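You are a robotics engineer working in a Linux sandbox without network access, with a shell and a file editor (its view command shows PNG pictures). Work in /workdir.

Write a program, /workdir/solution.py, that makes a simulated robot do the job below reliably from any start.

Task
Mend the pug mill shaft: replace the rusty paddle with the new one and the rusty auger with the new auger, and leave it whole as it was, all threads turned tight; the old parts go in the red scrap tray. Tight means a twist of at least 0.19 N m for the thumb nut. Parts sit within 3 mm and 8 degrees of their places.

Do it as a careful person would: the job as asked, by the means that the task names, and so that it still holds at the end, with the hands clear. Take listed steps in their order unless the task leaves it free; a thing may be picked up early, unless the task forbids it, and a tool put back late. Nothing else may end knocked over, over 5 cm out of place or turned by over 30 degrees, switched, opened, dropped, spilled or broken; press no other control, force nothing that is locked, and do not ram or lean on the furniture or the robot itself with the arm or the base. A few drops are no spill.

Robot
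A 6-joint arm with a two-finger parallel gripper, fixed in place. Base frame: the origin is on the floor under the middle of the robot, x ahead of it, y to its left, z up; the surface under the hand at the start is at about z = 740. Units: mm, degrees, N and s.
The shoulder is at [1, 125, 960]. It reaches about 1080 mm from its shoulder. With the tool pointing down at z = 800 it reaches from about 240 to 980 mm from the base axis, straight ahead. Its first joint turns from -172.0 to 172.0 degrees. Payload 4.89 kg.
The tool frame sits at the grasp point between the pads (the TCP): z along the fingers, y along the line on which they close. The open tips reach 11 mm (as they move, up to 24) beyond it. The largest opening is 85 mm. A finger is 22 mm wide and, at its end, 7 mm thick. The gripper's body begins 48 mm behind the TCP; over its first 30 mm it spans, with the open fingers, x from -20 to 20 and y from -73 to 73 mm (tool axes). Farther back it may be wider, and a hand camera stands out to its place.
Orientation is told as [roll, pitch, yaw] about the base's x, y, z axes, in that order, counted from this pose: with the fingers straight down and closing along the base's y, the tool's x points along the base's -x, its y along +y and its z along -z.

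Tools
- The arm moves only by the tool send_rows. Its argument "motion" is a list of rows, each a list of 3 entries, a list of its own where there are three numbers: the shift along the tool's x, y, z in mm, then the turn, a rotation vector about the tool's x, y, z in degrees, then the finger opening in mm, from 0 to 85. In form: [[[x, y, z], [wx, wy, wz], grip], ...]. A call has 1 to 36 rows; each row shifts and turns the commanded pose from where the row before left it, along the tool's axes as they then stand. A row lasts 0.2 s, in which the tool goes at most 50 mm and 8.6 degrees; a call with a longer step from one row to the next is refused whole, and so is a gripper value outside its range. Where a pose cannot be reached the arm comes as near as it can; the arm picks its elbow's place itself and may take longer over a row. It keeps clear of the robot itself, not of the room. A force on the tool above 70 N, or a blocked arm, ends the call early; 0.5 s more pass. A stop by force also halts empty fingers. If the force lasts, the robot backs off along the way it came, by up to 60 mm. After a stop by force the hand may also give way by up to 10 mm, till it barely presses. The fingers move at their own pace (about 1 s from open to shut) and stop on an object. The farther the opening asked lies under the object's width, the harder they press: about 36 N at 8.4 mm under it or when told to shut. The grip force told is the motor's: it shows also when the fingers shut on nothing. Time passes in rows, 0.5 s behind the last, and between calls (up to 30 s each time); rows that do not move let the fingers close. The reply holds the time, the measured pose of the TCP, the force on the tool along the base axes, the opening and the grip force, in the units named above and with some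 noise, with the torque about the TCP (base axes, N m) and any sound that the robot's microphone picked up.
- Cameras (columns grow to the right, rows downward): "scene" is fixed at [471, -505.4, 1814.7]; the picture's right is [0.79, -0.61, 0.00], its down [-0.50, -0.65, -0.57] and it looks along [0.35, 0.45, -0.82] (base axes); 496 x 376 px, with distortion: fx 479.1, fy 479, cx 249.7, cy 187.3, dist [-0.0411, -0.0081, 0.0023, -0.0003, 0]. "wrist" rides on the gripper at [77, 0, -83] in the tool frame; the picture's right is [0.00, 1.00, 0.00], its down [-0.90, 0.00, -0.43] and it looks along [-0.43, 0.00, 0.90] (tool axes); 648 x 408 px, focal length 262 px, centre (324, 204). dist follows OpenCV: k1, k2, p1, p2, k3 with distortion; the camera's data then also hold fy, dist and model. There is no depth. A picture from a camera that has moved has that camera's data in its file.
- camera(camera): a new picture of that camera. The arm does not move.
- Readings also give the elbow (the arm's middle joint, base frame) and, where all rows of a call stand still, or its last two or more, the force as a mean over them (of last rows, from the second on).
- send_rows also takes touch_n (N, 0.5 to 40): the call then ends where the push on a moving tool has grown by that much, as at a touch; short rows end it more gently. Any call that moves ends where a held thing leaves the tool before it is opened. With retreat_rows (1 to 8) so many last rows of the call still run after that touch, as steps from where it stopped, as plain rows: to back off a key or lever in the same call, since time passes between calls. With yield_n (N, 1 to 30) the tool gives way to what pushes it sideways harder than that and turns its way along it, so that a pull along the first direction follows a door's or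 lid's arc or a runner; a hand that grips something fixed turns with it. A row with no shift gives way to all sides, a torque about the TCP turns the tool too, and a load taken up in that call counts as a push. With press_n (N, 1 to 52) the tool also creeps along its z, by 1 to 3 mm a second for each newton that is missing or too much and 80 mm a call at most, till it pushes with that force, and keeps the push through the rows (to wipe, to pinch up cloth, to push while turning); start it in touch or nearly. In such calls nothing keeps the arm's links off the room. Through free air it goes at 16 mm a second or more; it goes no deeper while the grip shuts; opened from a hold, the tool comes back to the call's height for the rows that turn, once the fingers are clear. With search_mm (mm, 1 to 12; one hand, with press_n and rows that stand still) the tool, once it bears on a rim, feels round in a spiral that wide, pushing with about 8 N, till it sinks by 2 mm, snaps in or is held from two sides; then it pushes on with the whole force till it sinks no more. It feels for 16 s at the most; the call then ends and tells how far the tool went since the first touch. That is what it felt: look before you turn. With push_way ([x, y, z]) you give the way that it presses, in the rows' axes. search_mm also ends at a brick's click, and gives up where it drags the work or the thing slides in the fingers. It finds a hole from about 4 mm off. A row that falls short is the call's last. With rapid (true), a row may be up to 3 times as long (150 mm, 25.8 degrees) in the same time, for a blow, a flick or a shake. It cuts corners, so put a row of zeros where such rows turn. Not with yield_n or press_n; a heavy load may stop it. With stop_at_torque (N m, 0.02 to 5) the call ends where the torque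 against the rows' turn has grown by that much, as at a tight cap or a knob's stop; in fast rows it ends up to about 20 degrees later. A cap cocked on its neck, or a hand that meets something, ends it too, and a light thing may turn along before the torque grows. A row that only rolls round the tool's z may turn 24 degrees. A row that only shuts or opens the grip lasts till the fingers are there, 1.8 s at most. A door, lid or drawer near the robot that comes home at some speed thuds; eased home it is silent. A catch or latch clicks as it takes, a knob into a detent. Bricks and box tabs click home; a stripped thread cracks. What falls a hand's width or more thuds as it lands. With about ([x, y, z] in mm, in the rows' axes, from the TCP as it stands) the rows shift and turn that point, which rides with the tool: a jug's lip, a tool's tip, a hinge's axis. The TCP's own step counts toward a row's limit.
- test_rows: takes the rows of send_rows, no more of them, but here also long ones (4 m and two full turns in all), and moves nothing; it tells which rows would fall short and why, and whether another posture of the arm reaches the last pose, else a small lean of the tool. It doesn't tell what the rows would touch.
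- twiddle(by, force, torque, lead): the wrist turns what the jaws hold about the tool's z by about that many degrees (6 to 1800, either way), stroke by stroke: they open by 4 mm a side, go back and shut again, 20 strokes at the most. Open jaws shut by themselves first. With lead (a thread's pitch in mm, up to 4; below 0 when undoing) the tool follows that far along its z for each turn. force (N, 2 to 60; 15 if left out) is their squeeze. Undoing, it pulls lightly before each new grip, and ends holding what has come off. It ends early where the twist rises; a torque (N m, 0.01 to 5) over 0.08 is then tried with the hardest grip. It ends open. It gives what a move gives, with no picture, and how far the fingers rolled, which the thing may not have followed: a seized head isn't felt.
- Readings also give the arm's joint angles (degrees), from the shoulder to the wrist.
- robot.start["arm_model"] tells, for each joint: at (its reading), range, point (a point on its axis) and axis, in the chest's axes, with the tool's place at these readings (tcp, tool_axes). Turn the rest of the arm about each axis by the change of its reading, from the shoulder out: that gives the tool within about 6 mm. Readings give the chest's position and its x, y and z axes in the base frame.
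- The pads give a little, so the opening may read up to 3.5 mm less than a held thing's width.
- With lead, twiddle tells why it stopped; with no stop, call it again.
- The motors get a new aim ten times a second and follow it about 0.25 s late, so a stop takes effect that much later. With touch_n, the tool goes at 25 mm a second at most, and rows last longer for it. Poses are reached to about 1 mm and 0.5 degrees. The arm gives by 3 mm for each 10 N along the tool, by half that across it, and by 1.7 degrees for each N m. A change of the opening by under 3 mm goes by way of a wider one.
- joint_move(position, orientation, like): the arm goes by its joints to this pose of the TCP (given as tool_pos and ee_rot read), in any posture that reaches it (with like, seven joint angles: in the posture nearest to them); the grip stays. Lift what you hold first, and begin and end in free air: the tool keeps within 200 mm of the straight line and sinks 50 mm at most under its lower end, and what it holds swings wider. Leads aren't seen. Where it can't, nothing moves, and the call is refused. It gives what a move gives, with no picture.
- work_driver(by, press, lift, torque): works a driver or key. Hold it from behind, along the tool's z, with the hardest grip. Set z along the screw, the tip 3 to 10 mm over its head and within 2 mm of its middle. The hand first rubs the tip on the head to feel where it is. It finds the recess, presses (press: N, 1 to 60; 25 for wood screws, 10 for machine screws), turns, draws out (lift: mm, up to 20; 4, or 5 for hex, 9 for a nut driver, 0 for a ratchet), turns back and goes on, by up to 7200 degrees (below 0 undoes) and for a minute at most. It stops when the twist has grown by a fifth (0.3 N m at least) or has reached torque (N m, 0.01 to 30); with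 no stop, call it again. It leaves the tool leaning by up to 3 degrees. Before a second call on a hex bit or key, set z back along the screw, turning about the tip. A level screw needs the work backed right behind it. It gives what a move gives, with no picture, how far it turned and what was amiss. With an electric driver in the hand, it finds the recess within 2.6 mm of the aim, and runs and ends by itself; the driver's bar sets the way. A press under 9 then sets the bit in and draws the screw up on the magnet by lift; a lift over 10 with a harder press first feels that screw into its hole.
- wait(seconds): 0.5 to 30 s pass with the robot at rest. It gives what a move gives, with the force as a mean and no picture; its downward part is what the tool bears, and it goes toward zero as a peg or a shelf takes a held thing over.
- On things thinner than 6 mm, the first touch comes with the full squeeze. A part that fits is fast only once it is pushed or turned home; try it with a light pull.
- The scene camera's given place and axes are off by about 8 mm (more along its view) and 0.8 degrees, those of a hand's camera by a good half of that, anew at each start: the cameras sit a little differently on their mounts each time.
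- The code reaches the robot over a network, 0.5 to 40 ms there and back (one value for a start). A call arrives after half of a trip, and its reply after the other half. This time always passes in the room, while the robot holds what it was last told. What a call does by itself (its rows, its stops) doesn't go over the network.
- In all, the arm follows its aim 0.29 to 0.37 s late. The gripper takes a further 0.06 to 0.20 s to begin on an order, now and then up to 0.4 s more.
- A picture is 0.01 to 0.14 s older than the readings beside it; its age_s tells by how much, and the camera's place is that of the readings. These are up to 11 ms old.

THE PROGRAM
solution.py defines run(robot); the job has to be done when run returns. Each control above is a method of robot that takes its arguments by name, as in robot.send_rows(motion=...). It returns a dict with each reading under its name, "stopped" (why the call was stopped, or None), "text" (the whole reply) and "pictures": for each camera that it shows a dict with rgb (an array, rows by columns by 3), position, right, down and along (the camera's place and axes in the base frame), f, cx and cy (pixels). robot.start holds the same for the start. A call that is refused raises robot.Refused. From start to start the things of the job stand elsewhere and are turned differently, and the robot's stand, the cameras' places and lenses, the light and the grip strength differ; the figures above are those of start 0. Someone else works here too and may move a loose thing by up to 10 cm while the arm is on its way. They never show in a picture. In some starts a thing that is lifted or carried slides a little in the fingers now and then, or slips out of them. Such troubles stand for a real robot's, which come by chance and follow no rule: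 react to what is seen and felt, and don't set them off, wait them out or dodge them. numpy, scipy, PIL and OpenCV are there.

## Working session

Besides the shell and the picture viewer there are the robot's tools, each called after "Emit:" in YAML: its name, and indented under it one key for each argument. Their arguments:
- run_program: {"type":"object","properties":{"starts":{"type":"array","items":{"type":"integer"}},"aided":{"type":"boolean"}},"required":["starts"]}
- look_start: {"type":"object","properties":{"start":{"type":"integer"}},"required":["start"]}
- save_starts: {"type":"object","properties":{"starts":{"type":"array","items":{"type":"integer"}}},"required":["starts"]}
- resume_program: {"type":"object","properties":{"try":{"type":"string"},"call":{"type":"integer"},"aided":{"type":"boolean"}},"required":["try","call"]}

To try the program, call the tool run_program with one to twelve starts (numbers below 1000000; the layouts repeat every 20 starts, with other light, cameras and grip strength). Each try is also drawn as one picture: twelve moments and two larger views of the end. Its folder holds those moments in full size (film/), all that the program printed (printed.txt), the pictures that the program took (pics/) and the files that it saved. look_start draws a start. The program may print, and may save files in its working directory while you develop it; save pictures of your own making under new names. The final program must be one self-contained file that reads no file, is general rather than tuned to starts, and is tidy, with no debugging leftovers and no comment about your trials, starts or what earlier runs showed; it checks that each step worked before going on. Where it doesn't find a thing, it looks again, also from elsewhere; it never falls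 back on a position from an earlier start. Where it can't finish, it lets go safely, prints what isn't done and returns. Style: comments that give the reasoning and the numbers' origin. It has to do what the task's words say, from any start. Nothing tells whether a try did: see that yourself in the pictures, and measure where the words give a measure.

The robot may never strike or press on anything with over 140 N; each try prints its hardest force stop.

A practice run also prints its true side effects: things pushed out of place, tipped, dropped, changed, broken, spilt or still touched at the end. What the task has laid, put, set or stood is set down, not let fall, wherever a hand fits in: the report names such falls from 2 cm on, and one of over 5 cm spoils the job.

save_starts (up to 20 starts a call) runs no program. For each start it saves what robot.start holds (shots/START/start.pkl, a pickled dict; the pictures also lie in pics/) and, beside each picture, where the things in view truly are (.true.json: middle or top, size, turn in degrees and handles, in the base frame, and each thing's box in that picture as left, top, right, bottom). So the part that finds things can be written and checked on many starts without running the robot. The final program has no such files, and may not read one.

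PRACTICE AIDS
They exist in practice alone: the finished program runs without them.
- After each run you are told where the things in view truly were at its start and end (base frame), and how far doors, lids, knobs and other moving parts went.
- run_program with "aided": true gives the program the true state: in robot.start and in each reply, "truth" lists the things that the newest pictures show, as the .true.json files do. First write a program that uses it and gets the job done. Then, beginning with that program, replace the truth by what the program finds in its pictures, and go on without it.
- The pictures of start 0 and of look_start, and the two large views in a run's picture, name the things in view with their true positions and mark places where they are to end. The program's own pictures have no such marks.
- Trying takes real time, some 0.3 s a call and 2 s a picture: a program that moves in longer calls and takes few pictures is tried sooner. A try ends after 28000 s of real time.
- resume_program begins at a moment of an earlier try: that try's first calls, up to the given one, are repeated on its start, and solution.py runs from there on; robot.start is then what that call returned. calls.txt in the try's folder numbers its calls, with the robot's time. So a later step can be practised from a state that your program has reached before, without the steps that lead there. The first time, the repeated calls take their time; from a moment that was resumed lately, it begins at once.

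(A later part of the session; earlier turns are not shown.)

Emit:
run_program:
  starts: [9,14,15,0,21,22,23,24]
  aided: true

```text
start 9: the program ran to its end; ended at 615 s after 322 calls; force stops 0; side effects: none; picture: runs/013_start9/film.png
truly, at the start (base frame, mm): paddle middle [601.0, -530.0, 794.0], turned -135.0 degrees; paddle middle [601.0, -530.0, 822.0], turned -45.0 degrees; paddle middle [276.0, -679.0, 754.0], turned -76.0 degrees; paddle middle [601.0, -530.0, 878.0], turned -45.0 degrees; auger middle [472.0, -770.0, 767.0], turned -89.0 degrees; thumb nut middle [601.0, -530.0, 955.0], turned -135.0 degrees; rusty paddle middle [601.0, -530.0, 850.0], turned -135.0 degrees; rusty auger middle [601.0, -530.0, 919.0], turned -135.0 degrees; red scrap tray top [820.0, -311.0, 744.0], turned -135.0 degrees
truly, at the end (base frame, mm): paddle middle [601.0, -530.0, 794.0], turned -135.0 degrees; paddle middle [601.0, -530.0, 822.0], turned -45.0 degrees; paddle middle [602.0, -531.0, 850.0], turned 45.0 degrees; paddle middle [601.0, -530.0, 878.0], turned -45.0 degrees; auger middle [601.0, -531.0, 919.0], turned 45.0 degrees; thumb nut middle [601.0, -530.0, 955.0], turned -147.0 degrees; rusty paddle middle [829.0, -349.0, 758.0], turned 15.0 degrees; rusty auger middle [828.0, -264.0, 771.0], turned 165.0 degrees; red scrap tray top [820.0, -311.0, 744.0], turned -135.0 degrees
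Setback: the good paddle has moved.
The shaft is mended, and the old parts are in the scrap tray.
end t 615.2 calls 322 pics 42 cpu 33

start 14: the program ran to its end; ended at 542 s after 293 calls; force stops 0; side effects: none; picture: runs/013_start14/film.png
truly, at the start (base frame, mm): paddle middle [350.0, 800.0, 794.0], turned 0.0 degrees; paddle middle [350.0, 800.0, 822.0], turned 90.0 degrees; paddle middle [622.0, 797.0, 754.0], turned -140.0 degrees; paddle middle [350.0, 800.0, 878.0], turned 90.0 degrees; auger middle [347.0, 640.0, 767.0], turned -107.0 degrees; thumb nut middle [350.0, 800.0, 955.0], turned 0.0 degrees; rusty paddle middle [350.0, 800.0, 850.0], turned 0.0 degrees; rusty auger middle [350.0, 800.0, 919.0], turned 0.0 degrees; red scrap tray top [40.0, 800.0, 744.0], turned 0.0 degrees
truly, at the end (base frame, mm): paddle middle [350.0, 800.0, 794.0], turned 0.0 degrees; paddle middle [350.0, 800.0, 822.0], turned 90.0 degrees; paddle middle [350.0, 800.0, 850.0], turned -180.0 degrees; paddle middle [350.0, 800.0, 878.0], turned 90.0 degrees; auger middle [350.0, 800.0, 919.0], turned 180.0 degrees; thumb nut middle [350.0, 800.0, 955.0], turned 16.0 degrees; rusty paddle middle [78.0, 786.0, 758.0], turned 88.0 degrees; rusty auger middle [4.0, 826.0, 771.0], turned 90.0 degrees; red scrap tray top [40.0, 800.0, 744.0], turned 0.0 degrees; scrap tray middle [40.0, 800.0, 755.0], turned 0.0 degrees
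Setback: there is no place to look from.
Setback: there is no place to look from.
Setback: there is no place to look from.
Setback: there is no place to look from.
Setback: there is no place to look from.
Giving up: there is no place to look from.
Not done: the last check isn't passed.
end t 542.0 calls 293 pics 37 cpu 30

start 15: the program ran to its end; ended at 700 s after 394 calls; force stops 0; side effects: none; picture: runs/013_start15/film.png
truly, at the start (base frame, mm): paddle middle [813.0, 318.0, 794.0], turned -45.0 degrees; paddle middle [813.0, 318.0, 822.0], turned 45.0 degrees; paddle middle [872.0, 19.0, 754.0], turned -42.0 degrees; paddle middle [813.0, 318.0, 878.0], turned 45.0 degrees; auger middle [759.0, 123.0, 767.0], turned -175.0 degrees; thumb nut middle [813.0, 318.0, 955.0], turned -45.0 degrees; rusty paddle middle [813.0, 318.0, 850.0], turned -45.0 degrees; rusty auger middle [813.0, 318.0, 919.0], turned -45.0 degrees; red scrap tray top [594.0, 538.0, 744.0], turned -45.0 degrees
truly, at the end (base frame, mm): paddle middle [813.0, 318.0, 794.0], turned -45.0 degrees; paddle middle [813.0, 318.0, 822.0], turned 45.0 degrees; paddle middle [813.0, 318.0, 850.0], turned -46.0 degrees; paddle middle [813.0, 318.0, 878.0], turned 45.0 degrees; auger middle [813.0, 318.0, 919.0], turned 135.0 degrees; thumb nut middle [813.0, 318.0, 955.0], turned -33.0 degrees; rusty paddle middle [611.0, 497.0, 758.0], turned 15.0 degrees; rusty auger middle [588.0, 583.0, 771.0], turned 45.0 degrees; red scrap tray top [594.0, 538.0, 744.0], turned -45.0 degrees
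The shaft is mended, and the old parts are in the scrap tray.
end t 700.1 calls 394 pics 51 cpu 45

start 0: the program ran to its end; ended at 617 s after 314 calls; force stops 0; side effects: none; picture: runs/013_start0/film.png
truly, at the start (base frame, mm): paddle middle [800.0, 100.0, 794.0], turned -90.0 degrees; paddle middle [800.0, 100.0, 822.0], turned 0.0 degrees; paddle middle [683.0, -99.0, 754.0], turned 152.0 degrees; paddle middle [800.0, 100.0, 878.0], turned 0.0 degrees; auger middle [915.0, -47.0, 767.0], turned -73.0 degrees; thumb nut middle [800.0, 100.0, 955.0], turned -90.0 degrees; rusty paddle middle [800.0, 100.0, 850.0], turned -90.0 degrees; rusty auger middle [800.0, 100.0, 919.0], turned -90.0 degrees; red scrap tray top [800.0, 410.0, 744.0], turned -90.0 degrees
truly, at the end (base frame, mm): paddle middle [800.0, 100.0, 794.0], turned -90.0 degrees; paddle middle [800.0, 100.0, 822.0], turned 0.0 degrees; paddle middle [800.0, 100.0, 850.0], turned -90.0 degrees; paddle middle [800.0, 100.0, 878.0], turned 0.0 degrees; auger middle [800.0, 100.0, 919.0], turned -91.0 degrees; thumb nut middle [800.0, 100.0, 955.0], turned -71.0 degrees; rusty paddle middle [834.0, 387.0, 758.0], turned -120.0 degrees; rusty auger middle [773.0, 446.0, 771.0], turned -156.0 degrees; red scrap tray top [800.0, 410.0, 744.0], turned -90.0 degrees
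Setback: the thumb nut slipped out of the fingers.
The shaft is mended, and the old parts are in the scrap tray.
end t 616.7 calls 314 pics 38 cpu 34

start 21: the program ran to its end; ended at 604 s after 318 calls; force stops 0; side effects: none; picture: runs/013_start21/film.png
truly, at the start (base frame, mm): paddle middle [389.0, 672.0, 794.0], turned -45.0 degrees; paddle middle [389.0, 672.0, 822.0], turned 45.0 degrees; paddle middle [343.0, 537.0, 754.0], turned -45.0 degrees; paddle middle [389.0, 672.0, 878.0], turned 45.0 degrees; auger middle [641.0, 444.0, 767.0], turned -60.0 degrees; thumb nut middle [389.0, 672.0, 955.0], turned -45.0 degrees; rusty paddle middle [389.0, 672.0, 850.0], turned -45.0 degrees; rusty auger middle [389.0, 672.0, 919.0], turned -45.0 degrees; red scrap tray top [170.0, 891.0, 744.0], turned -45.0 degrees
truly, at the end (base frame, mm): paddle middle [389.0, 672.0, 794.0], turned -45.0 degrees; paddle middle [389.0, 672.0, 822.0], turned 45.0 degrees; paddle middle [389.0, 672.0, 850.0], turned -45.0 degrees; paddle middle [389.0, 672.0, 878.0], turned 45.0 degrees; auger middle [389.0, 671.0, 919.0], turned -45.0 degrees; thumb nut middle [389.0, 672.0, 955.0], turned -50.0 degrees; rusty paddle middle [132.0, 909.0, 758.0], turned -105.0 degrees; rusty auger middle [219.0, 887.0, 771.0], turned -105.0 degrees; red scrap tray top [170.0, 891.0, 744.0], turned -45.0 degrees
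Setback: the good paddle slipped out of the fingers.
The shaft is mended, and the old parts are in the scrap tray.
end t 604.0 calls 318 pics 38 cpu 32

start 22: the program ran to its end; ended at 556 s after 293 calls; force stops 0; side effects: none; picture: runs/013_start22/film.png
truly, at the start (base frame, mm): paddle middle [400.0, 650.0, 794.0], turned 0.0 degrees; paddle middle [400.0, 650.0, 822.0], turned 90.0 degrees; paddle middle [602.0, 451.0, 754.0], turned -12.0 degrees; paddle middle [400.0, 650.0, 878.0], turned 90.0 degrees; auger middle [628.0, 702.0, 767.0], turned 140.0 degrees; thumb nut middle [400.0, 650.0, 955.0], turned 0.0 degrees; rusty paddle middle [400.0, 650.0, 850.0], turned 0.0 degrees; rusty auger middle [400.0, 650.0, 919.0], turned 0.0 degrees; red scrap tray top [90.0, 650.0, 744.0], turned 0.0 degrees
truly, at the end (base frame, mm): paddle middle [400.0, 650.0, 794.0], turned 0.0 degrees; paddle middle [400.0, 650.0, 822.0], turned 90.0 degrees; paddle middle [400.0, 650.0, 850.0], turned 0.0 degrees; paddle middle [400.0, 650.0, 878.0], turned 90.0 degrees; auger middle [400.0, 650.0, 919.0], turned -180.0 degrees; thumb nut middle [400.0, 650.0, 955.0], turned -18.0 degrees; rusty paddle middle [130.0, 640.0, 758.0], turned 60.0 degrees; rusty auger middle [52.0, 678.0, 771.0], turned 90.0 degrees; red scrap tray top [90.0, 650.0, 744.0], turned 0.0 degrees
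The shaft is mended, and the old parts are in the scrap tray.
end t 556.2 calls 293 pics 36 cpu 29

start 23: the program ran to its end; ended at 633 s after 329 calls; force stops 0; side effects: none; picture: runs/013_start23/film.png
truly, at the start (base frame, mm): paddle middle [389.0, 742.0, 794.0], turned -45.0 degrees; paddle middle [389.0, 742.0, 822.0], turned 45.0 degrees; paddle middle [582.0, 702.0, 754.0], turned -37.0 degrees; paddle middle [389.0, 742.0, 878.0], turned 45.0 degrees; auger middle [510.0, 628.0, 767.0], turned 132.0 degrees; thumb nut middle [389.0, 742.0, 955.0], turned -45.0 degrees; rusty paddle middle [389.0, 742.0, 850.0], turned -45.0 degrees; rusty auger middle [389.0, 742.0, 919.0], turned -45.0 degrees; red scrap tray top [170.0, 962.0, 744.0], turned -45.0 degrees
truly, at the end (base frame, mm): paddle middle [389.0, 743.0, 794.0], turned -45.0 degrees; paddle middle [389.0, 743.0, 822.0], turned 45.0 degrees; paddle middle [388.0, 743.0, 850.0], turned -45.0 degrees; paddle middle [388.0, 742.0, 878.0], turned 45.0 degrees; auger middle [389.0, 742.0, 919.0], turned 135.0 degrees; thumb nut middle [389.0, 742.0, 955.0], turned -56.0 degrees; rusty paddle middle [133.0, 978.0, 758.0], turned -135.0 degrees; rusty auger middle [217.0, 953.0, 771.0], turned -105.0 degrees; red scrap tray top [170.0, 962.0, 744.0], turned -45.0 degrees
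Setback: the good paddle has moved.
Setback: the good paddle slipped out of the fingers.
The shaft is mended, and the old parts are in the scrap tray.
end t 632.5 calls 329 pics 44 cpu 51

start 24: the program ran to its end; ended at 578 s after 303 calls; force stops 0; side effects: none; picture: runs/013_start24/film.png
truly, at the start (base frame, mm): paddle middle [800.0, 50.0, 794.0], turned -90.0 degrees; paddle middle [800.0, 50.0, 822.0], turned 0.0 degrees; paddle middle [758.0, -203.0, 754.0], turned 53.0 degrees; paddle middle [800.0, 50.0, 878.0], turned 0.0 degrees; auger middle [892.0, -127.0, 767.0], turned -34.0 degrees; thumb nut middle [800.0, 50.0, 955.0], turned -90.0 degrees; rusty paddle middle [800.0, 50.0, 850.0], turned -90.0 degrees; rusty auger middle [800.0, 50.0, 919.0], turned -90.0 degrees; red scrap tray top [800.0, 360.0, 744.0], turned -90.0 degrees
truly, at the end (base frame, mm): paddle middle [800.0, 50.0, 794.0], turned -90.0 degrees; paddle middle [800.0, 50.0, 822.0], turned 0.0 degrees; paddle middle [800.0, 50.0, 850.0], turned 90.0 degrees; paddle middle [800.0, 50.0, 878.0], turned -180.0 degrees; auger middle [800.0, 50.0, 919.0], turned 90.0 degrees; thumb nut middle [800.0, 50.0, 955.0], turned -103.0 degrees; rusty paddle middle [825.0, 328.0, 758.0], turned -136.0 degrees; rusty auger middle [765.0, 397.0, 771.0], turned -150.0 degrees; red scrap tray top [800.0, 360.0, 744.0], turned -90.0 degrees
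Setback: the good paddle has moved.
The shaft is mended, and the old parts are in the scrap tray.
end t 578.0 calls 303 pics 38 cpu 30
```

```bash
cd /workdir; ls; wc -l src/*; cat build.sh; cat src/a_geom.py src/b_shapes.py
```

```text
build.sh
dev
dump.py
pics
runs
shots
solution.py
src
start0
  181 src/a_geom.py
  123 src/b_shapes.py
  206 src/c_view.py
  219 src/d_find.py
  267 src/e_arm.py
  286 src/f_bench.py
  570 src/g_job.py
 1852 total
#!/bin/bash
# usage: build.sh [extra dev files...]
cd /workdir; cat src/*.py "$@" > solution.py; python -c "import ast;ast.parse(open('solution.py').read())"; wc -l solution.py
"""Mends the pug mill shaft.

The shaft carries four paddles, an auger and a thumb nut, one on top of the other. The program
measures it with the hand's camera, undoes the nut, and takes the parts off down to the rusty paddle:
rusty ones go into the scrap tray, good ones wait on the table. Then it builds the stack up again with
the new parts, tightens the nut by the measured torque, and looks the work over.

Things are found by fitting their shapes to the edges in pictures. Each step is chosen from what is
known at that moment, so a part that has slipped or been moved is simply looked for and taken again.
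"""
import collections
import contextlib
import functools
import itertools

import cv2
import numpy as np
from scipy import ndimage
from scipy.spatial.distance import cdist
from scipy.spatial.transform import Rotation

# ---------------------------------------------------------------------------------------------
# Poses: 4 x 4 matrices, mm and degrees
# ---------------------------------------------------------------------------------------------

UP = np.array([0.0, 0.0, 1.0])
TOOL_DOWN = np.diag([-1.0, 1.0, -1.0])  # the tool's axes at roll = pitch = yaw = 0


def rot(vector):
    return Rotation.from_rotvec(np.array(vector, float), degrees=True).as_matrix()


def rotvec(matrix):
    return Rotation.from_matrix(matrix[:3, :3]).as_rotvec(degrees=True)


def pose(place=(0, 0, 0), axes=None):
    result = np.eye(4)
    result[:3, 3] = place
    if axes is not None:
        result[:3, :3] = axes
    return result


def upright(place, yaw):
    return pose(place, rot([0, 0, yaw]))


def inv(frame):
    return pose(-frame[:3, :3].T @ frame[:3, 3], frame[:3, :3].T)


def apply(frame, points):
    return np.asarray(points, float) @ frame[:3, :3].T + frame[:3, 3]


def shifted(frame, by):
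    return pose(frame[:3, 3] + by, frame[:3, :3])


def apart(a, b):
    """Distance and angle between two poses."""
    return np.linalg.norm(a[:3, 3] - b[:3, 3]), np.linalg.norm(rotvec(inv(a) @ b))


def wrap(angle, period=360.0):
    return (angle + period / 2) % period - period / 2


def bearing(vector):
    return np.degrees(np.arctan2(vector[1], vector[0]))


def heading(angle):
    return np.array([np.cos(np.radians(angle)), np.sin(np.radians(angle)), 0.0])


def yaw_of(frame):
    return bearing(frame[:2, 0])


def tilt_of(frame):
    return np.degrees(np.arccos(np.clip(frame[2, 2], -1, 1)))


def tool_axes(yaw, lean):
    """Fingers down, then swung by `lean` towards the heading `yaw`; the camera goes under."""
    return rot([0, 0, yaw]) @ rot([0, -lean, 0]) @ TOOL_DOWN


# ---------------------------------------------------------------------------------------------
# Shapes, measured on close pictures. Each has its origin in the middle of its foot, z up.
# ---------------------------------------------------------------------------------------------

class Mesh:
    """Closed solids, each given as a row of outlines with equally many corners."""

    def __init__(self, *solids):
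        corners, faces = [], []
        for rings in solids:
            rings = np.array(rings, float)
            count, n = rings.shape[:2]
            looped = np.allclose(rings[0], rings[-1])
            index = np.arange(count * n).reshape(count, n)
            if looped:
                index[-1] = index[0]
            a, b = index[:-1], index[1:]
            c, d = np.roll(a, -1, 1), np.roll(b, -1, 1)
            new = [np.stack(t, -1).reshape(-1, 3) for t in ((a, c, d), (a, d, b))]
            if not looped:
                for ring in (index[0, ::-1], index[-1]):
                    new.append([(ring[0], ring[k], ring[k + 1]) for k in range(1, n - 1)])
            new, points = np.vstack(new), rings.reshape(-1, 3)
            if np.linalg.det(points[new]).sum() < 0:  # a negative volume: wound inside out
                new = new[:, ::-1]
            faces.append(new + sum(map(len, corners)))
            corners.append(points)
        self.corners, self.faces = np.vstack(corners), np.vstack(faces)
        self.triangles = t = self.corners[self.faces]
        normals = np.cross(t[:, 1] - t[:, 0], t[:, 2] - t[:, 0])
        self.normals = normals / np.linalg.norm(normals, axis=1, keepdims=True)
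        sides = {}
        for k, face in enumerate(self.faces.tolist()):
            for edge in zip(face, face[1:] + face[:1]):
                sides.setdefault(tuple(sorted(edge)), []).append(k)
        edges, sides = np.array(list(sides)), np.array(list(sides.values()))
        bend = (self.normals[sides[:, 0]] * self.normals[sides[:, 1]]).sum(1)
        real = bend < 0.9999
        self.edges, self.sides, self.sharp = edges[real], sides[real], bend[real] < 0.75
        self.clouds = {}

    def outline(self, eye):
        """The edges that show from `eye`, unless hidden: silhouettes and creases."""
        front = ((eye - self.triangles[:, 0]) * self.normals).sum(1)[self.sides] > 0
        return self.edges[(front[:, 0] != front[:, 1]) | (self.sharp & front[:, 0])]

    def hides(self, eye, points, slack=1.5):
        """Which points lie over `slack` mm behind a face, as seen from `eye`."""
        t = self.triangles - eye
        depth = (t[:, 0] * self.normals).sum(1)
        front = depth < 0
        rays = points - eye
        rays = rays * (1 - slack / np.linalg.norm(rays, axis=1, keepdims=True))
        hit = rays @ self.normals[front].T < depth[front]
        for k in range(3):
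            hit &= rays @ np.cross(t[front, k], t[front, (k + 1) % 3]).T <= 0
        return hit.any(1)

    def cloud(self, step):
        """Points all over the surface, about `step` apart."""
        if step not in self.clouds:
            points = []
            for a, b, c in self.triangles:
                n = int(1.5 * max(np.linalg.norm(b - a), np.linalg.norm(c - a)) / step) + 1
                i, j = np.triu_indices(n + 1)
                points.append(a + np.outer(i, b - a) / n + np.outer(n - j, c - a) / n)
            points = np.vstack([self.corners] + points)
            self.clouds[step] = points[np.unique(np.round(points / step), axis=0, return_index=True)[1]]
        return self.clouds[step]


def circle(radius, z, n=32):
    a = np.arange(n) * 2 * np.pi / n
    return np.stack([radius * np.cos(a), radius * np.sin(a), np.full(n, z)], 1)


def square(half, z, n=32):
    ring = circle(1.0, z, n)
    ring[:, :2] *= half / np.abs(ring[:, :2]).max(1, keepdims=True)
    return ring


def oblong(half_x, half_y, z):
    return np.array([[half_x, half_y, z], [-half_x, half_y, z], [-half_x, -half_y, z], [half_x, -half_y, z]])


def box(low, high):
    middle, half = (np.add(high, low)) / 2, np.subtract(high, low) / 2
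    return [oblong(half[0], half[1], side * half[2]) + middle for side in (-1, 1)]


HUB = 18.0  # radius of the hubs and of the nut
PADDLE_HEIGHT, AUGER_HEIGHT, NUT_HEIGHT = 28.0, 54.0, 17.0
# Heights on the shaft, over the table.
FIRST_PADDLE = 40.0
PADDLES = 4
AUGER_FOOT = FIRST_PADDLE + PADDLES * PADDLE_HEIGHT
NUT_FOOT = AUGER_FOOT + AUGER_HEIGHT + 0.5
SQUARE_TOP, STUD_TOP = 198.0, 226.0
THREAD_PITCH, THREAD_RUN = 1.25, 7.5  # M8; the nut is free after six turns
TRAY_HALF, TRAY_RIM, TRAY_FLOOR = np.array([95.0, 88.5]), 30.0, 4.0


def hub(height, bore):
    radius = HUB - 0.1
    return [circle(radius, 0), circle(radius, height), square(bore, height), square(bore, 0), circle(radius, 0)]


def blade(turn):
    """A flat plate, pitched by 30 degrees; its half width at four distances from the axis."""
    frame = pose([0, 0, PADDLE_HEIGHT / 2], rot([0, 0, turn]) @ rot([30, 0, 0]))
    return [apply(frame, oblong(half, 2.65, x)[:, [2, 0, 1]])
            for x, half in ((14, 9.1), (48, 13.9), (61, 13.9), (65.8, 10))]


def flight(turn):
    """Half a turn of a screw, 3 mm thick, that rises by 24 mm."""
    section = oblong(14.5, 1.4, 0)[:, [0, 2, 1]] + [31.5, 0, 0]
    return [apply(upright([0, 0, 5 + 24 * s], turn + 180 * s), section) for s in np.linspace(0, 1, 17)]


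def turned(*profile):
    return [circle(radius, z) for radius, z in profile]


PADDLE = Mesh(hub(PADDLE_HEIGHT, 9.1), blade(0), blade(180))
AUGER = Mesh(hub(AUGER_HEIGHT, 9.1), flight(0), flight(180))
NUT = Mesh(turned((4.6, 0), (8, 0), (8, 3), (17.55, 3), (17.55, NUT_HEIGHT), (4.6, NUT_HEIGHT), (4.6, 0)))
STAND = Mesh(box([-70, -70, 0], [70, 70, 8.5]), turned((27, 8), (27, 30)), turned((19, 29), (19, FIRST_PADDLE)),
             [oblong(7.9, 7.9, 39), oblong(7.9, 7.9, SQUARE_TOP), oblong(5.6, 5.6, 204)],
             [circle(3.6, 203, 16), circle(3.6, STUD_TOP - 0.5, 16)])
TRAY = Mesh([oblong(*(TRAY_HALF - inset), z)
             for inset, z in ((4, 0), (0, TRAY_RIM), (4, TRAY_RIM), (7, TRAY_FLOOR))])
# The leaflet is a folded card: an A3 face that leans back, along y, by 30 degrees, over a flat foot.
LEAFLET_TOP = np.array([0.0, 149.0, 260.0])
LEAFLET = Mesh([oblong(212, 1, 0), oblong(212, 1, 0) + LEAFLET_TOP], box([-212, 2, 0], [212, 193, 1.5]))


def finger_tip(opening):
    """How far the tips reach beyond the TCP: they swing on 57 mm links, from 11 to 24 mm."""
    return np.sqrt(57.2 ** 2 - (opening / 2 - 5.6) ** 2) - 32.6


def hand_boxes(opening):
    """Low and high corners, in tool axes, of boxes that cover the hand. The pads come first."""
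    h, tip = opening / 2, finger_tip(opening)
    finger = np.array([[(-11, h, tip - 38), (11, h + 7.5, tip)],
                       [(-8, h + 7, tip - 45), (8, h + 14, tip - 4)],
                       [(-20, h + 1, tip - 60), (20, h + 16, tip - 39)],
                       [(-15, h + 10, tip - 72), (15, h + 32, tip - 46)],
                       [(-20, 0.55 * h, -100), (20, 60 + 0.3 * h, tip - 58)]])
    other = finger.copy()
    other[:, :, 1] = -finger[:, ::-1, 1]
    body = [[(-22, -40, -100), (22, 40, -56)],      # palm
            [(-38, -38, -190), (38, 38, -90)],      # motor and force sensor
            [(-56, -21, -119), (-30, 21, -82)],     # box on the back of the hand
            [(36, -8, -126), (72, 8, -100)],        # camera's stalk
            [(65, -22, -113), (99, 22, -92)],       # camera: it is tilted, so two boxes
            [(72, -22, -95), (92, 22, -79)]]
    return np.vstack([np.stack([finger, other], 1).reshape(-1, 2, 3), body])


def hub_grip(yaw, lean, floor):
    """The tool's pose, in a round part's axes, with the pads' lowest corner `floor` over its foot.

    The part's axis runs through the pads' middle at no lean, and through that corner at 45 degrees."""
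    axes, side = tool_axes(yaw, lean), 1 if lean >= 0 else -1
    corner = floor * UP - heading(yaw) * side * 11 * (1 - abs(lean) / 45)
    return pose(corner - axes @ [11 * side, 0, finger_tip(2 * HUB)], axes)


class Kind:
    """A shape, the turn after which it looks the same, and its grips as (cost, tool pose)."""

    def __init__(self, mesh, period, grips=()):
        self.mesh, self.period, self.grips = mesh, period, list(grips)
        self.low, self.high = mesh.corners.min(0), mesh.corners.max(0)
        self.middle = (self.low + self.high) / 2
        self.radius = (self.high - self.middle).max()

    def sits_at(self, frame, seat):
        """Whether a pose is within 2.5 mm and 7 degrees of a place; the task allows 3 and 8."""
        turn = wrap(yaw_of(frame) - yaw_of(seat), self.period) if self.period else 0.0
        return apart(frame, seat)[0] < 2.5 and np.hypot(turn, tilt_of(frame)) < 7


# A paddle sits 100 mm and more below the top of the shaft, and the palm is only 56 mm behind
# the TCP. So the hand leans out of the shaft's way, along a blade, which lies between the fingers.
LEANING_GRIP = hub_grip(0, 42, 3)
PADDLE_KIND = Kind(PADDLE, 180, [(abs(lean - 42) / 4 + abs(skew) / 4, hub_grip(yaw + skew, lean, 3))
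                                 for yaw in (0, 180) for skew in (0, -15, 15) for lean in (42, 47, 20, 0, -20)])
# The auger is held above its flights (30.5 mm). A lean helps only to reach farther out.
AUGER_KIND = Kind(AUGER, 180, [(abs(lean) / 15 + (yaw % 90 != 0) + (yaw % 180 != 0) / 2, hub_grip(yaw, lean, 33))
                               for yaw in range(0, 360, 30) for lean in (0, 15, 30, 45, -30)])
NUT_KIND = Kind(NUT, 0, [(abs(lean) / 15, hub_grip(yaw, lean, 2.5))
                         for yaw in range(0, 360, 20) for lean in (0, 20, 35, 45, -30)])
TRAY_KIND, LEAFLET_KIND, STAND_KIND = Kind(TRAY, 180), Kind(LEAFLET, 360), Kind(STAND, 90)


class Thing:
    def __init__(self, name, kind, colour):
        self.name, self.kind, self.colour = name, kind, colour
        self.pose = None     # where it was last seen, or is thought to have got to
        self.lost = True     # it has to be looked for
        self.fallen = False  # it may lie any way up
        self.seen = None     # the last close picture of it

    def stands_at(self, frame):
        self.pose, self.lost, self.fallen = frame, False, tilt_of(frame) > 8

    @property
    def middle(self):
        return apply(self.pose, self.kind.middle)
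```

```bash
cd /workdir; cat src/c_view.py src/d_find.py
```

```text
# ---------------------------------------------------------------------------------------------
# Pictures, and shapes fitted to the edges in them
# ---------------------------------------------------------------------------------------------

def hidden(eye, points, bodies):
    """Which points lie behind one of the bodies, each a (mesh, pose), as seen from `eye`."""
    points, result = np.asarray(points), np.zeros(len(points), bool)
    for mesh, frame in bodies:
        back = inv(frame)
        result[~result] = mesh.hides(apply(back, eye), apply(back, points[~result]))
    return result


def level_grid(centre, radius, z, step):
    line = np.arange(-radius, radius + 1, step)
    x, y = np.meshgrid(centre[0] + line, centre[1] + line)
    return np.stack([x, y, np.full_like(x, z, dtype=float)], -1)


class View:
    """One picture with its camera. `eye` is the camera's pose, corrected for its mount."""

    def __init__(self, picture, tool=None, opening=None, mount=np.eye(4), grey=None):
        self.rgb = cv2.GaussianBlur(np.asarray(picture["rgb"], np.float32), (0, 0), 0.7)
        self.size = np.array(self.rgb.shape[1::-1])
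        axes = np.array([picture["right"], picture["down"], picture["along"]], float).T
        self.told = pose(picture["position"], Rotation.from_matrix(axes).as_matrix())
        self.focal = np.array([picture["f"], picture.get("fy", picture["f"])])
        self.centre = np.array([picture["cx"], picture["cy"]]) - 0.5  # pixel middles
        self.dist = np.array(picture.get("dist", np.zeros(5)), float)
        self.tool, self.opening = tool, opening
        self.set_mount(mount)
        # The table fills most of a picture; its grey takes out the light and the colour cast.
        self.grey = np.median(self.rgb[self.free], axis=0) if grey is None else grey

    def set_mount(self, mount, margin=5):
        """Correct the camera's pose, and mark the pixels that the fingers leave free."""
        self.eye = self.told @ mount
        covered = np.zeros(self.rgb.shape[:2], np.uint8)
        if self.tool is not None:
            for low, high in hand_boxes(self.opening)[:11]:
                corners = apply(self.tool, np.vstack(box(np.maximum(low, [-99, -99, -85]), high)))
                cv2.fillConvexPoly(covered, cv2.convexHull(self.project(corners).astype(np.int32)), 1)
        self.free = cv2.dilate(covered, np.ones((margin, margin), np.uint8)) == 0

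    def project(self, points, eye=None):
        local = apply(inv(self.eye if eye is None else eye), points)
        xy = local[..., :2] / np.maximum(local[..., 2:], 1.0)
        if self.dist.any():
            r2 = np.minimum((xy ** 2).sum(-1, keepdims=True), 1.0)
            xy = xy * (1 + self.dist[0] * r2 + self.dist[1] * r2 ** 2)
        return xy * self.focal + self.centre

    def on_level(self, pixels, z):
        """Where the rays through these pixels meet the level z."""
        xy = (np.asarray(pixels, float) - self.centre) / self.focal
        r2 = (xy ** 2).sum(-1, keepdims=True)
        xy = xy / (1 + self.dist[0] * r2 + self.dist[1] * r2 ** 2)
        rays = np.concatenate([xy, np.ones_like(r2)], -1) @ self.eye[:3, :3].T
        return self.eye[:3, 3] + rays * (z - self.eye[2, 3]) / np.minimum(rays[..., 2:], -1e-3)

    def shows(self, pixels):
        inside = ((pixels > 3) & (pixels < self.size - 4)).all(-1)
        return inside & self.read(self.free, pixels)

    def read(self, image, pixels):
        at = np.clip(np.round(pixels), 0, self.size - 1).astype(int)
        return image[at[..., 1], at[..., 0]]

    def colours(self):
        """A mask for each colour, by the logarithms of red/green and green/blue against the table.

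        The things read: tray (0.8, 0.1), rust (0.3, 0.13), brass (0.2, 0.8), new auger (-0.45, -0.45)."""
        red, green, blue = np.moveaxis(np.log((self.rgb + 4) / (self.grey + 4)), 2, 0)
        a, b = red - green, green - blue
        plain = (np.abs(a + 0.03) < 0.13) & (np.abs(b + 0.04) < 0.16)
        glare = (green > 0.6) & (a > -0.12) & (b > 0.22)  # brass that mirrors a lamp is pale yellow
        return {"red": (a > 0.52) & (b < 0.35),
                "rust": (a > 0.16) & (a < 0.52) & (b > 0) & (b < 0.33),
                "brass": (a > 0) & (a < 0.52) & (b > 0.36) | glare,
                "blue": (a < -0.2) & (b < -0.25),
                "steel": plain,
                "white": plain & (green > 0.35)}

    def edge_maps(self):
        """For eight directions of an edge's normal: how clearly (0 to 1) one passes near each pixel."""
        level = np.linalg.norm(self.rgb, axis=2) + 40
        dx, dy = (cv2.Sobel(self.rgb, -1, *order) / 8 for order in ((1, 0), (0, 1)))
        slopes = np.array([np.linalg.norm(dx * np.cos(a) + dy * np.sin(a), axis=2) / level
                           for a in np.arange(8, dtype=np.float32) * np.pi / 8])
        contrast = np.maximum(slopes - np.roll(slopes, 4, axis=0), 0) / 0.03
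        return np.array([cv2.GaussianBlur(cv2.dilate(c ** 2 / (1 + c ** 2), None), (0, 0), 1) for c in contrast])

    def edge_strength(self, pixels, normals):
        at = np.clip(np.round(pixels), 0, self.size - 1).astype(int)
        direction = np.round(np.arctan2(normals[:, 1], normals[:, 0]) * 8 / np.pi).astype(int) % 8
        return self.edge_maps[direction, at[..., 1], at[..., 0]]

    def busy(self):
        return self.edge_maps.max(0) > 0.5

    def steepness(self, point):
        """The angle at which the camera looks down on a point."""
        ray = self.eye[:3, 3] - point
        return bearing([np.hypot(*ray[:2]), ray[2]])

    def covered_by(self, bodies):
        mask = np.zeros(self.rgb.shape[:2], np.uint8)
        for mesh, frame in bodies:
            world = apply(frame, mesh.triangles)
            ahead = (apply(inv(self.eye), world)[..., 2] > 10).all(1)
            for corners in self.project(world[ahead]).astype(np.int32):
                cv2.fillConvexPoly(mask, corners, 1)
        return cv2.dilate(mask, np.ones((7, 7), np.uint8)) > 0

    def sees(self, points, bodies):
        """Which points are in the picture, and hidden neither by the hand nor by these bodies."""
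        seen = self.shows(self.project(points))
        seen[seen] = ~hidden(self.eye[:3, 3], points[seen], bodies)
        return seen

    def clutter(self, spot, radius, bodies=()):
        """The share of a disc on the table that shows edges; None if under half of it is in view."""
        grid = level_grid(spot, radius, spot[2], radius / 12).reshape(-1, 3)
        grid = grid[np.hypot(*(grid - spot)[:, :2].T) < radius]
        seen = self.sees(grid, bodies)
        return self.read(self.busy, self.project(grid[seen])).mean() if seen.mean() > 0.5 else None

    def edge_points(self, mesh, frame, others=(), spacing=3.0):
        """Points on a body's visible edges, in its own axes, and the edges' normals in the picture."""
        ends = mesh.corners[mesh.outline(apply(inv(frame), self.eye[:3, 3]))]
        run = np.diff(self.project(apply(frame, ends)), axis=1)[:, 0]
        length = np.linalg.norm(run, axis=1) + 1e-6
        total = np.concatenate([[0], np.cumsum(np.minimum(length, 400))])
        along = np.interp(np.arange(spacing / 2, total[-1], spacing), total, np.arange(len(total)))
        edge, share = along.astype(int), along[:, None] % 1
        points = ends[edge, 0] * (1 - share) + ends[edge, 1] * share
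        seen = self.sees(apply(frame, points), [(mesh, frame), *others])
        return points[seen], (run / length[:, None])[edge[seen]] @ [[0, 1], [-1, 0]]

    def edges_across(self, pixels, normals, reach):
        """Offsets and weights (0 to 1) of the colour edges within `reach` along each normal."""
        steps = np.arange(-reach - 1, reach + 1.01, 0.5)
        profile = 0
        for aside in (-1, 0, 1):  # a mean along the edge tells it from grain and from crossing edges
            start = pixels + aside * normals @ [[0, 1], [-1, 0]]
            at = (start[:, None] + normals[:, None] * steps[:, None]).astype(np.float32)
            profile = profile + cv2.remap(self.rgb, at, None, cv2.INTER_CUBIC, borderMode=cv2.BORDER_REPLICATE) / 3
        slope = np.linalg.norm(profile[:, 2:] - profile[:, :-2], axis=2)
        a, b, c = slope[:, :-2], slope[:, 1:-1], slope[:, 2:]
        peak = (b > a) & (b >= c)
        offsets = steps[2:-2] + 0.25 * peak * (a - c) / np.minimum(a - 2 * b + c, -1e-6)
        # The table's mottling changes by under 2 % a pixel; half weight is given at twice that.
        contrast = b / (np.linalg.norm(profile[:, 2:-2], axis=2) + 40) / 0.04
        return offsets, peak * contrast ** 3 / (1 + contrast ** 3)


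def fit_edges(views, model, start, spread, widths, others=()):
    """Fit the numbers that `model` turns into (bodies, mount or None) to the edges in the views.

    `spread` is how far each number is expected to lie from `start`. Each point of the model is
    drawn to the edges near it; what counts as near shrinks through `widths` (pixels).
    Gives the numbers, and the share of the points that then lie on an edge."""
    start, spread = np.array(start, float), np.array(spread, float)
    values, score = start.copy(), 0.0
    for width in widths:
        bodies, mount = model(values)
        points, normals, found = [], [], []
        for view in views:
            if mount is not None:
                view.set_mount(mount, margin=int(5 + 4 * width))
            for k, (mesh, frame) in enumerate(bodies):
                own, across = view.edge_points(mesh, frame, [*bodies[:k], *bodies[k + 1:], *others])
                if len(own):
                    points.append((view, k, own))
                    normals.append(across)
                    found.append(view.edges_across(view.project(apply(frame, own)), across, 3 * width + 1))
        if sum(map(len, normals)) < 20:
            return values, 0.0
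        normals = np.vstack(normals)
        offsets, weights = (np.vstack(column) for column in zip(*found))

        def pixels(numbers):
            frames, fix = model(numbers)
            return np.vstack([v.project(apply(frames[i][1], p), None if fix is None else v.told @ fix)
                              for v, i, p in points])

        now = pixels(values)
        slopes = np.stack([((pixels(values + 0.01 * unit) - now) * normals).sum(1) / 0.01
                           for unit in np.eye(len(values))], 1)
        change = np.zeros(len(values))
        stiffness = (1 + width ** 2) * 4 / spread ** 2  # neighbouring points err alike, some four at a time
        for _ in range(6):
            near = weights * np.exp(-0.5 * ((offsets - (slopes @ change)[:, None]) / width) ** 2)
            total = near.sum(1) + 1e-9
            aim, trust = (near * offsets).sum(1) / total, total / (total + 0.3)
            change = np.linalg.solve(slopes.T @ (slopes * trust[:, None]) + np.diag(stiffness),
                                     slopes.T @ (trust * aim) + stiffness * (start - values))
        values = values + change
        score = (weights * np.exp(-0.5 * (offsets - (slopes @ change)[:, None]) ** 2)).max(1).mean()
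    return values, score


# ---------------------------------------------------------------------------------------------
# Finding things
# ---------------------------------------------------------------------------------------------

# How far a pose may be off, as shifts along and turns about the base's axes.
LYING = (15, 15, 0.3, 0.2, 0.2, 15)
SETTLED = (5, 5, 1, 0.2, 0.2, 5)
THREADED = (0.5, 0.5, 5, 1, 1, 4)
HANGING = (4, 4, 6, 12, 12, 12)
ANYHOW = (15, 15, 6, 20, 20, 20)
FINE = (3, 2, 1.3, 0.9)
WIDE = (8, 5) + FINE
# A shape scores 0.6 and more on the thing itself, and under 0.5 on a near miss or on clutter.
SURE, POSSIBLE = 0.52, 0.35


def best(fits):
    """The pair with the highest score."""
    return max(fits, key=lambda fit: fit[1])


def moved(frame, middle, numbers):
    """The pose shifted by three numbers and turned, about the body's middle, by three more."""
    centre = apply(frame, middle)
    return pose(centre + numbers[:3], rot(numbers[3:])) @ shifted(frame, -centre)


def flipped(kind, frame):
    return moved(frame, kind.middle, np.r_[0, 0, 0, 180 * frame[:3, 0]])


def refine(views, thing, guess, spread, widths, others=()):
    """The thing's pose near `guess`, and how well (0 to 1) its edges and its colour agree there."""
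    kind = thing.kind
    numbers, score = fit_edges(views, lambda n: ([(kind.mesh, moved(guess, kind.middle, n))], None),
                               np.zeros(6), spread, widths, others)
    frame = moved(guess, kind.middle, numbers)
    return frame, score * min(1.0, colour_share(views, thing, frame, others) / 0.7)


def colour_share(views, thing, frame, others=()):
    """The share of the thing's visible surface that has its colour, were it at that pose."""
    points = apply(frame, thing.kind.mesh.cloud(round(thing.kind.radius / 8)))
    agree = []
    for view in views:
        pixels = view.project(points[view.sees(points, others)])
        agree.extend(view.read(ndimage.binary_dilation(view.colours[thing.colour]), pixels))
    return np.mean(agree) if agree else 0.0


def seen_share(view, thing, frame, others=()):
    points = apply(frame, thing.kind.mesh.cloud(round(thing.kind.radius / 8)))
    return view.sees(points, others).mean()


def likely_spots(view, thing, centre, radius, table, others, count=3):
    """Places on the table where the thing's colour shows; for grey steel, where edges crowd."""
    if thing.colour == "steel":
        marks = view.busy & ~view.covered_by(others)
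        others = ()
    else:
        marks = view.colours[thing.colour]
    step = max(4.0, thing.kind.radius / 12)
    grid = level_grid(centre, radius + thing.kind.radius, table + thing.kind.middle[2], step)
    marked = view.read(marks, view.project(grid))
    marked[marked] = view.sees(grid[marked], others)
    density = ndimage.gaussian_filter(marked.astype(float), 0.45 * thing.kind.radius / step, mode="constant")
    peaks = (density == ndimage.maximum_filter(density, 5)) & (density > 0.04)
    return grid[peaks][np.argsort(-density[peaks])[:count]]


def slide(view, thing, frame, reach, others):
    """Slide the thing's outline over the picture by up to `reach` mm; gives the best score and pose."""
    kind = thing.kind
    middle = apply(frame, kind.middle)
    scale = view.focal[0] / max(apply(inv(view.eye), middle)[2], 50)  # pixels a mm
    points, normals = view.edge_points(kind.mesh, frame, others, max(1.5, kind.radius * scale / 9))
    if len(points) < 25:
        return 0.0, frame
    line = np.arange(-int(reach * scale / 2), int(reach * scale / 2) + 1) * 2
    shifts = np.stack(np.meshgrid(line, line), -1).reshape(-1, 1, 2)
    scores = view.edge_strength(view.project(apply(frame, points)) + shifts, normals).mean(1)
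    inside = view.project(apply(frame, kind.mesh.cloud(round(kind.radius / 3)) * 0.9 + kind.middle * 0.1))
    scores *= 0.5 + view.read(view.colours[thing.colour], inside + shifts).mean(1)
    found = view.on_level(view.project(middle) + shifts[scores.argmax(), 0], middle[2])
    return scores.max(), shifted(frame, found - middle)


def resting(kind, axes, spot, table):
    """The pose with these axes, the middle over `spot` and the lowest point on the table."""
    place = np.asarray(spot, float) - axes @ kind.middle
    place[2] = table - (kind.mesh.corners @ axes[2]).min()
    return pose(place, axes)


def attitudes(kind, any_way_up):
    """Axes to try: upright at every yaw, or with the own axis in every direction."""
    if not any_way_up:
        return [rot([0, 0, yaw]) for yaw in np.arange(0, max(kind.period, 1), 7.5)]
    most = 90 if kind is PADDLE_KIND else 180  # a paddle is the same either way up
    return [rot([0, 0, yaw]) @ rot([0, tilt, 0]) @ rot([0, 0, spin])
            for tilt in np.arange(0, most + 1, 22.5)
            for yaw in np.linspace(0, 360, 1 + int(17 * np.sin(np.radians(tilt))), endpoint=False)
            for spin in range(0, max(kind.period, 1), 15 if kind is PADDLE_KIND else 30)]


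def search(view, thing, centre, radius, table, others, any_way_up=False):
    """Poses of the thing within `radius` of `centre` as (pose, score), the best first."""
    tries = [slide(view, thing, resting(thing.kind, axes, spot, table), 0.5 * thing.kind.radius, others)
             for spot in likely_spots(view, thing, centre, radius, table, others)
             for axes in attitudes(thing.kind, any_way_up)]
    tries.sort(key=lambda t: -t[0])
    found = [refine([view], thing, frame, ANYHOW if any_way_up else LYING, FINE, others)
             for score, frame in tries[:12 if any_way_up else 4] if score > 0]
    return sorted(found, key=lambda f: -f[1])


def search_shaft(views, thing, seat, table, others):
    """The pose and score of a part somewhere on the shaft: on the square, or askew on the stud."""
    def glance(frame):
        total = colour_share(views, thing, frame)
        for view in views:
            points, normals = view.edge_points(thing.kind.mesh, frame, spacing=5)
            total += view.edge_strength(view.project(apply(frame, points)), normals).sum() / (len(points) + 1)
        return total

    guesses = [seat @ upright(UP * (table + foot - seat[2, 3]), yaw)
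               for foot in np.arange(seat[2, 3] - table, STUD_TOP + 3, 3)
               for yaw in range(0, max(thing.kind.period, 1), 90 if foot < SQUARE_TOP - 6 else 10)]
    guesses.sort(key=glance)
    return best(refine(views, thing, guess, HANGING, widths, others)
                for guess in [seat] + guesses[-12:] for widths in (FINE, WIDE))


def fit_in_hand(view, kind, in_hand):
    """The pose in the tool of a held part that may have slid from `in_hand`, and its score.

    Between flat pads a hub can slide along its axis and across it, swing about the pads' line
    and spin about its own axis; it can hardly move in any other way."""
    along = in_hand[:3, 2] * [1, 0, 1] if abs(in_hand[1, 2]) < 0.7 else UP
    along = along / np.linalg.norm(along)
    basis = pose(15 * UP, np.array([np.cross([0, 1, 0], along), [0, 1, 0], along]).T)

    def placed(numbers):
        return view.tool @ basis @ pose(numbers[:3], rot(numbers[3:])) @ inv(basis) @ in_hand

    def fit(start):
        return fit_edges([view], lambda n: ([(kind.mesh, placed(n))], None), start, (3, 1, 5, 1.5, 6, 5), WIDE[1:])

    numbers, score = fit(np.zeros(6))
    if score < SURE + 0.1:
        points, normals = view.edge_points(kind.mesh, view.tool @ in_hand)
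        starts = list(itertools.product((-3, 0, 3), [0], np.arange(-18, 18.1, 1.5), [0], range(-24, 25, 4), range(-9, 10, 3)))
        pixels = view.project(np.array([apply(placed(start), points) for start in starts]))
        likely = np.argsort(-view.edge_strength(pixels, normals).mean(1))[:16]
        numbers, score = best([(numbers, score + 0.02)] + [fit(starts[k]) for k in likely])
    return inv(view.tool) @ placed(numbers), score


def stack_seats():
    """The poses of the paddles (from the lowest up), the auger and the nut in the stand's axes."""
    return ([upright([0, 0, FIRST_PADDLE + k * PADDLE_HEIGHT], 90 * (k % 2)) for k in range(PADDLES)]
            + [pose([0, 0, AUGER_FOOT]), pose([0, 0, NUT_FOOT])])


def whole_shaft(stand):
    meshes = [PADDLE] * PADDLES + [AUGER, NUT]
    return [(STAND, stand)] + [(mesh, stand @ seat) for mesh, seat in zip(meshes, stack_seats())]


def spot_shaft(view, table):
    """Where the picture shows brass at the nut's height over rust at the auger's, or None."""
    density = 1.0
    for colour, height, blur in (("brass", NUT_FOOT + 10, 2), ("rust", AUGER_FOOT + 20, 4)):
        pixels = view.project(level_grid((0, 0), 1200, table + height, 6))
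        marked = view.read(view.colours[colour], pixels) & view.shows(pixels)
        # Less the same, blurred more widely: a patch counts, a floor or wall of that colour doesn't.
        near, wide = (ndimage.gaussian_filter(marked.astype(float), b) for b in (blur, 3 * blur))
        density = density * np.maximum(near - 1.5 * wide, 0)
    if density.max() < 0.01:
        return None
    return level_grid((0, 0), 1200, table, 6).reshape(-1, 3)[density.argmax()]


def fit_shaft(views, stand, mount, widths, free_mount=True):
    """Fit the stand and the camera's mount to views of the whole shaft; gives (both poses, score)."""
    def unpack(n):
        return shifted(stand, n[:3]) @ upright((0, 0, 0), n[3]), mount @ pose(n[4:7], rot(n[7:]))

    def model(n):
        frame, fix = unpack(n)
        return whole_shaft(frame), fix

    # The hand camera is told to be off by about 5 mm and half a degree.
    spread = np.concatenate([[30, 30, 10, 15], np.array([5, 5, 5, 0.6, 0.6, 0.6]) * (1 if free_mount else 0.01)])
    numbers, score = fit_edges(views, model, np.zeros(10), spread, widths)
    return unpack(numbers), score


def find_leaflet(views, leaflet, centre):
    """The pose of the white card near `centre` and its score. It faces the robot, roughly."""
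    # Pairs of points just inside and just outside its border, in the card's own axes.
    border = square(1.0, 0, 24)[:, :2]
    span = np.array([[LEAFLET_KIND.high[0], 0, 0], LEAFLET_TOP / 2])
    inner, outer = (LEAFLET_TOP / 2 + share * border @ span for share in (0.87, 1.13))
    places = level_grid(centre, 700, centre[2], 25).reshape(-1, 3)
    tries = []
    for yaw in bearing(centre) - 90 + np.arange(-90, 91, 10):
        axes, scores = rot([0, 0, yaw]), np.zeros(len(places))
        for view in views:
            a, b = (view.project(places[:, None] + points @ axes.T) for points in (inner, outer))
            white = view.colours["white"].astype(int)
            scores += ((view.read(white, a) - view.read(white, b)) * view.shows(a) * view.shows(b)).sum(1)
        tries.append((scores.max(), pose(places[scores.argmax()], axes)))
    tries.sort(key=lambda t: -t[0])
    return best(refine(views, leaflet, frame, (40, 40, 0.3, 0.2, 0.2, 15), (8, 6, 4, 3, 2, 1.3))
                for _, frame in tries[:3])
```

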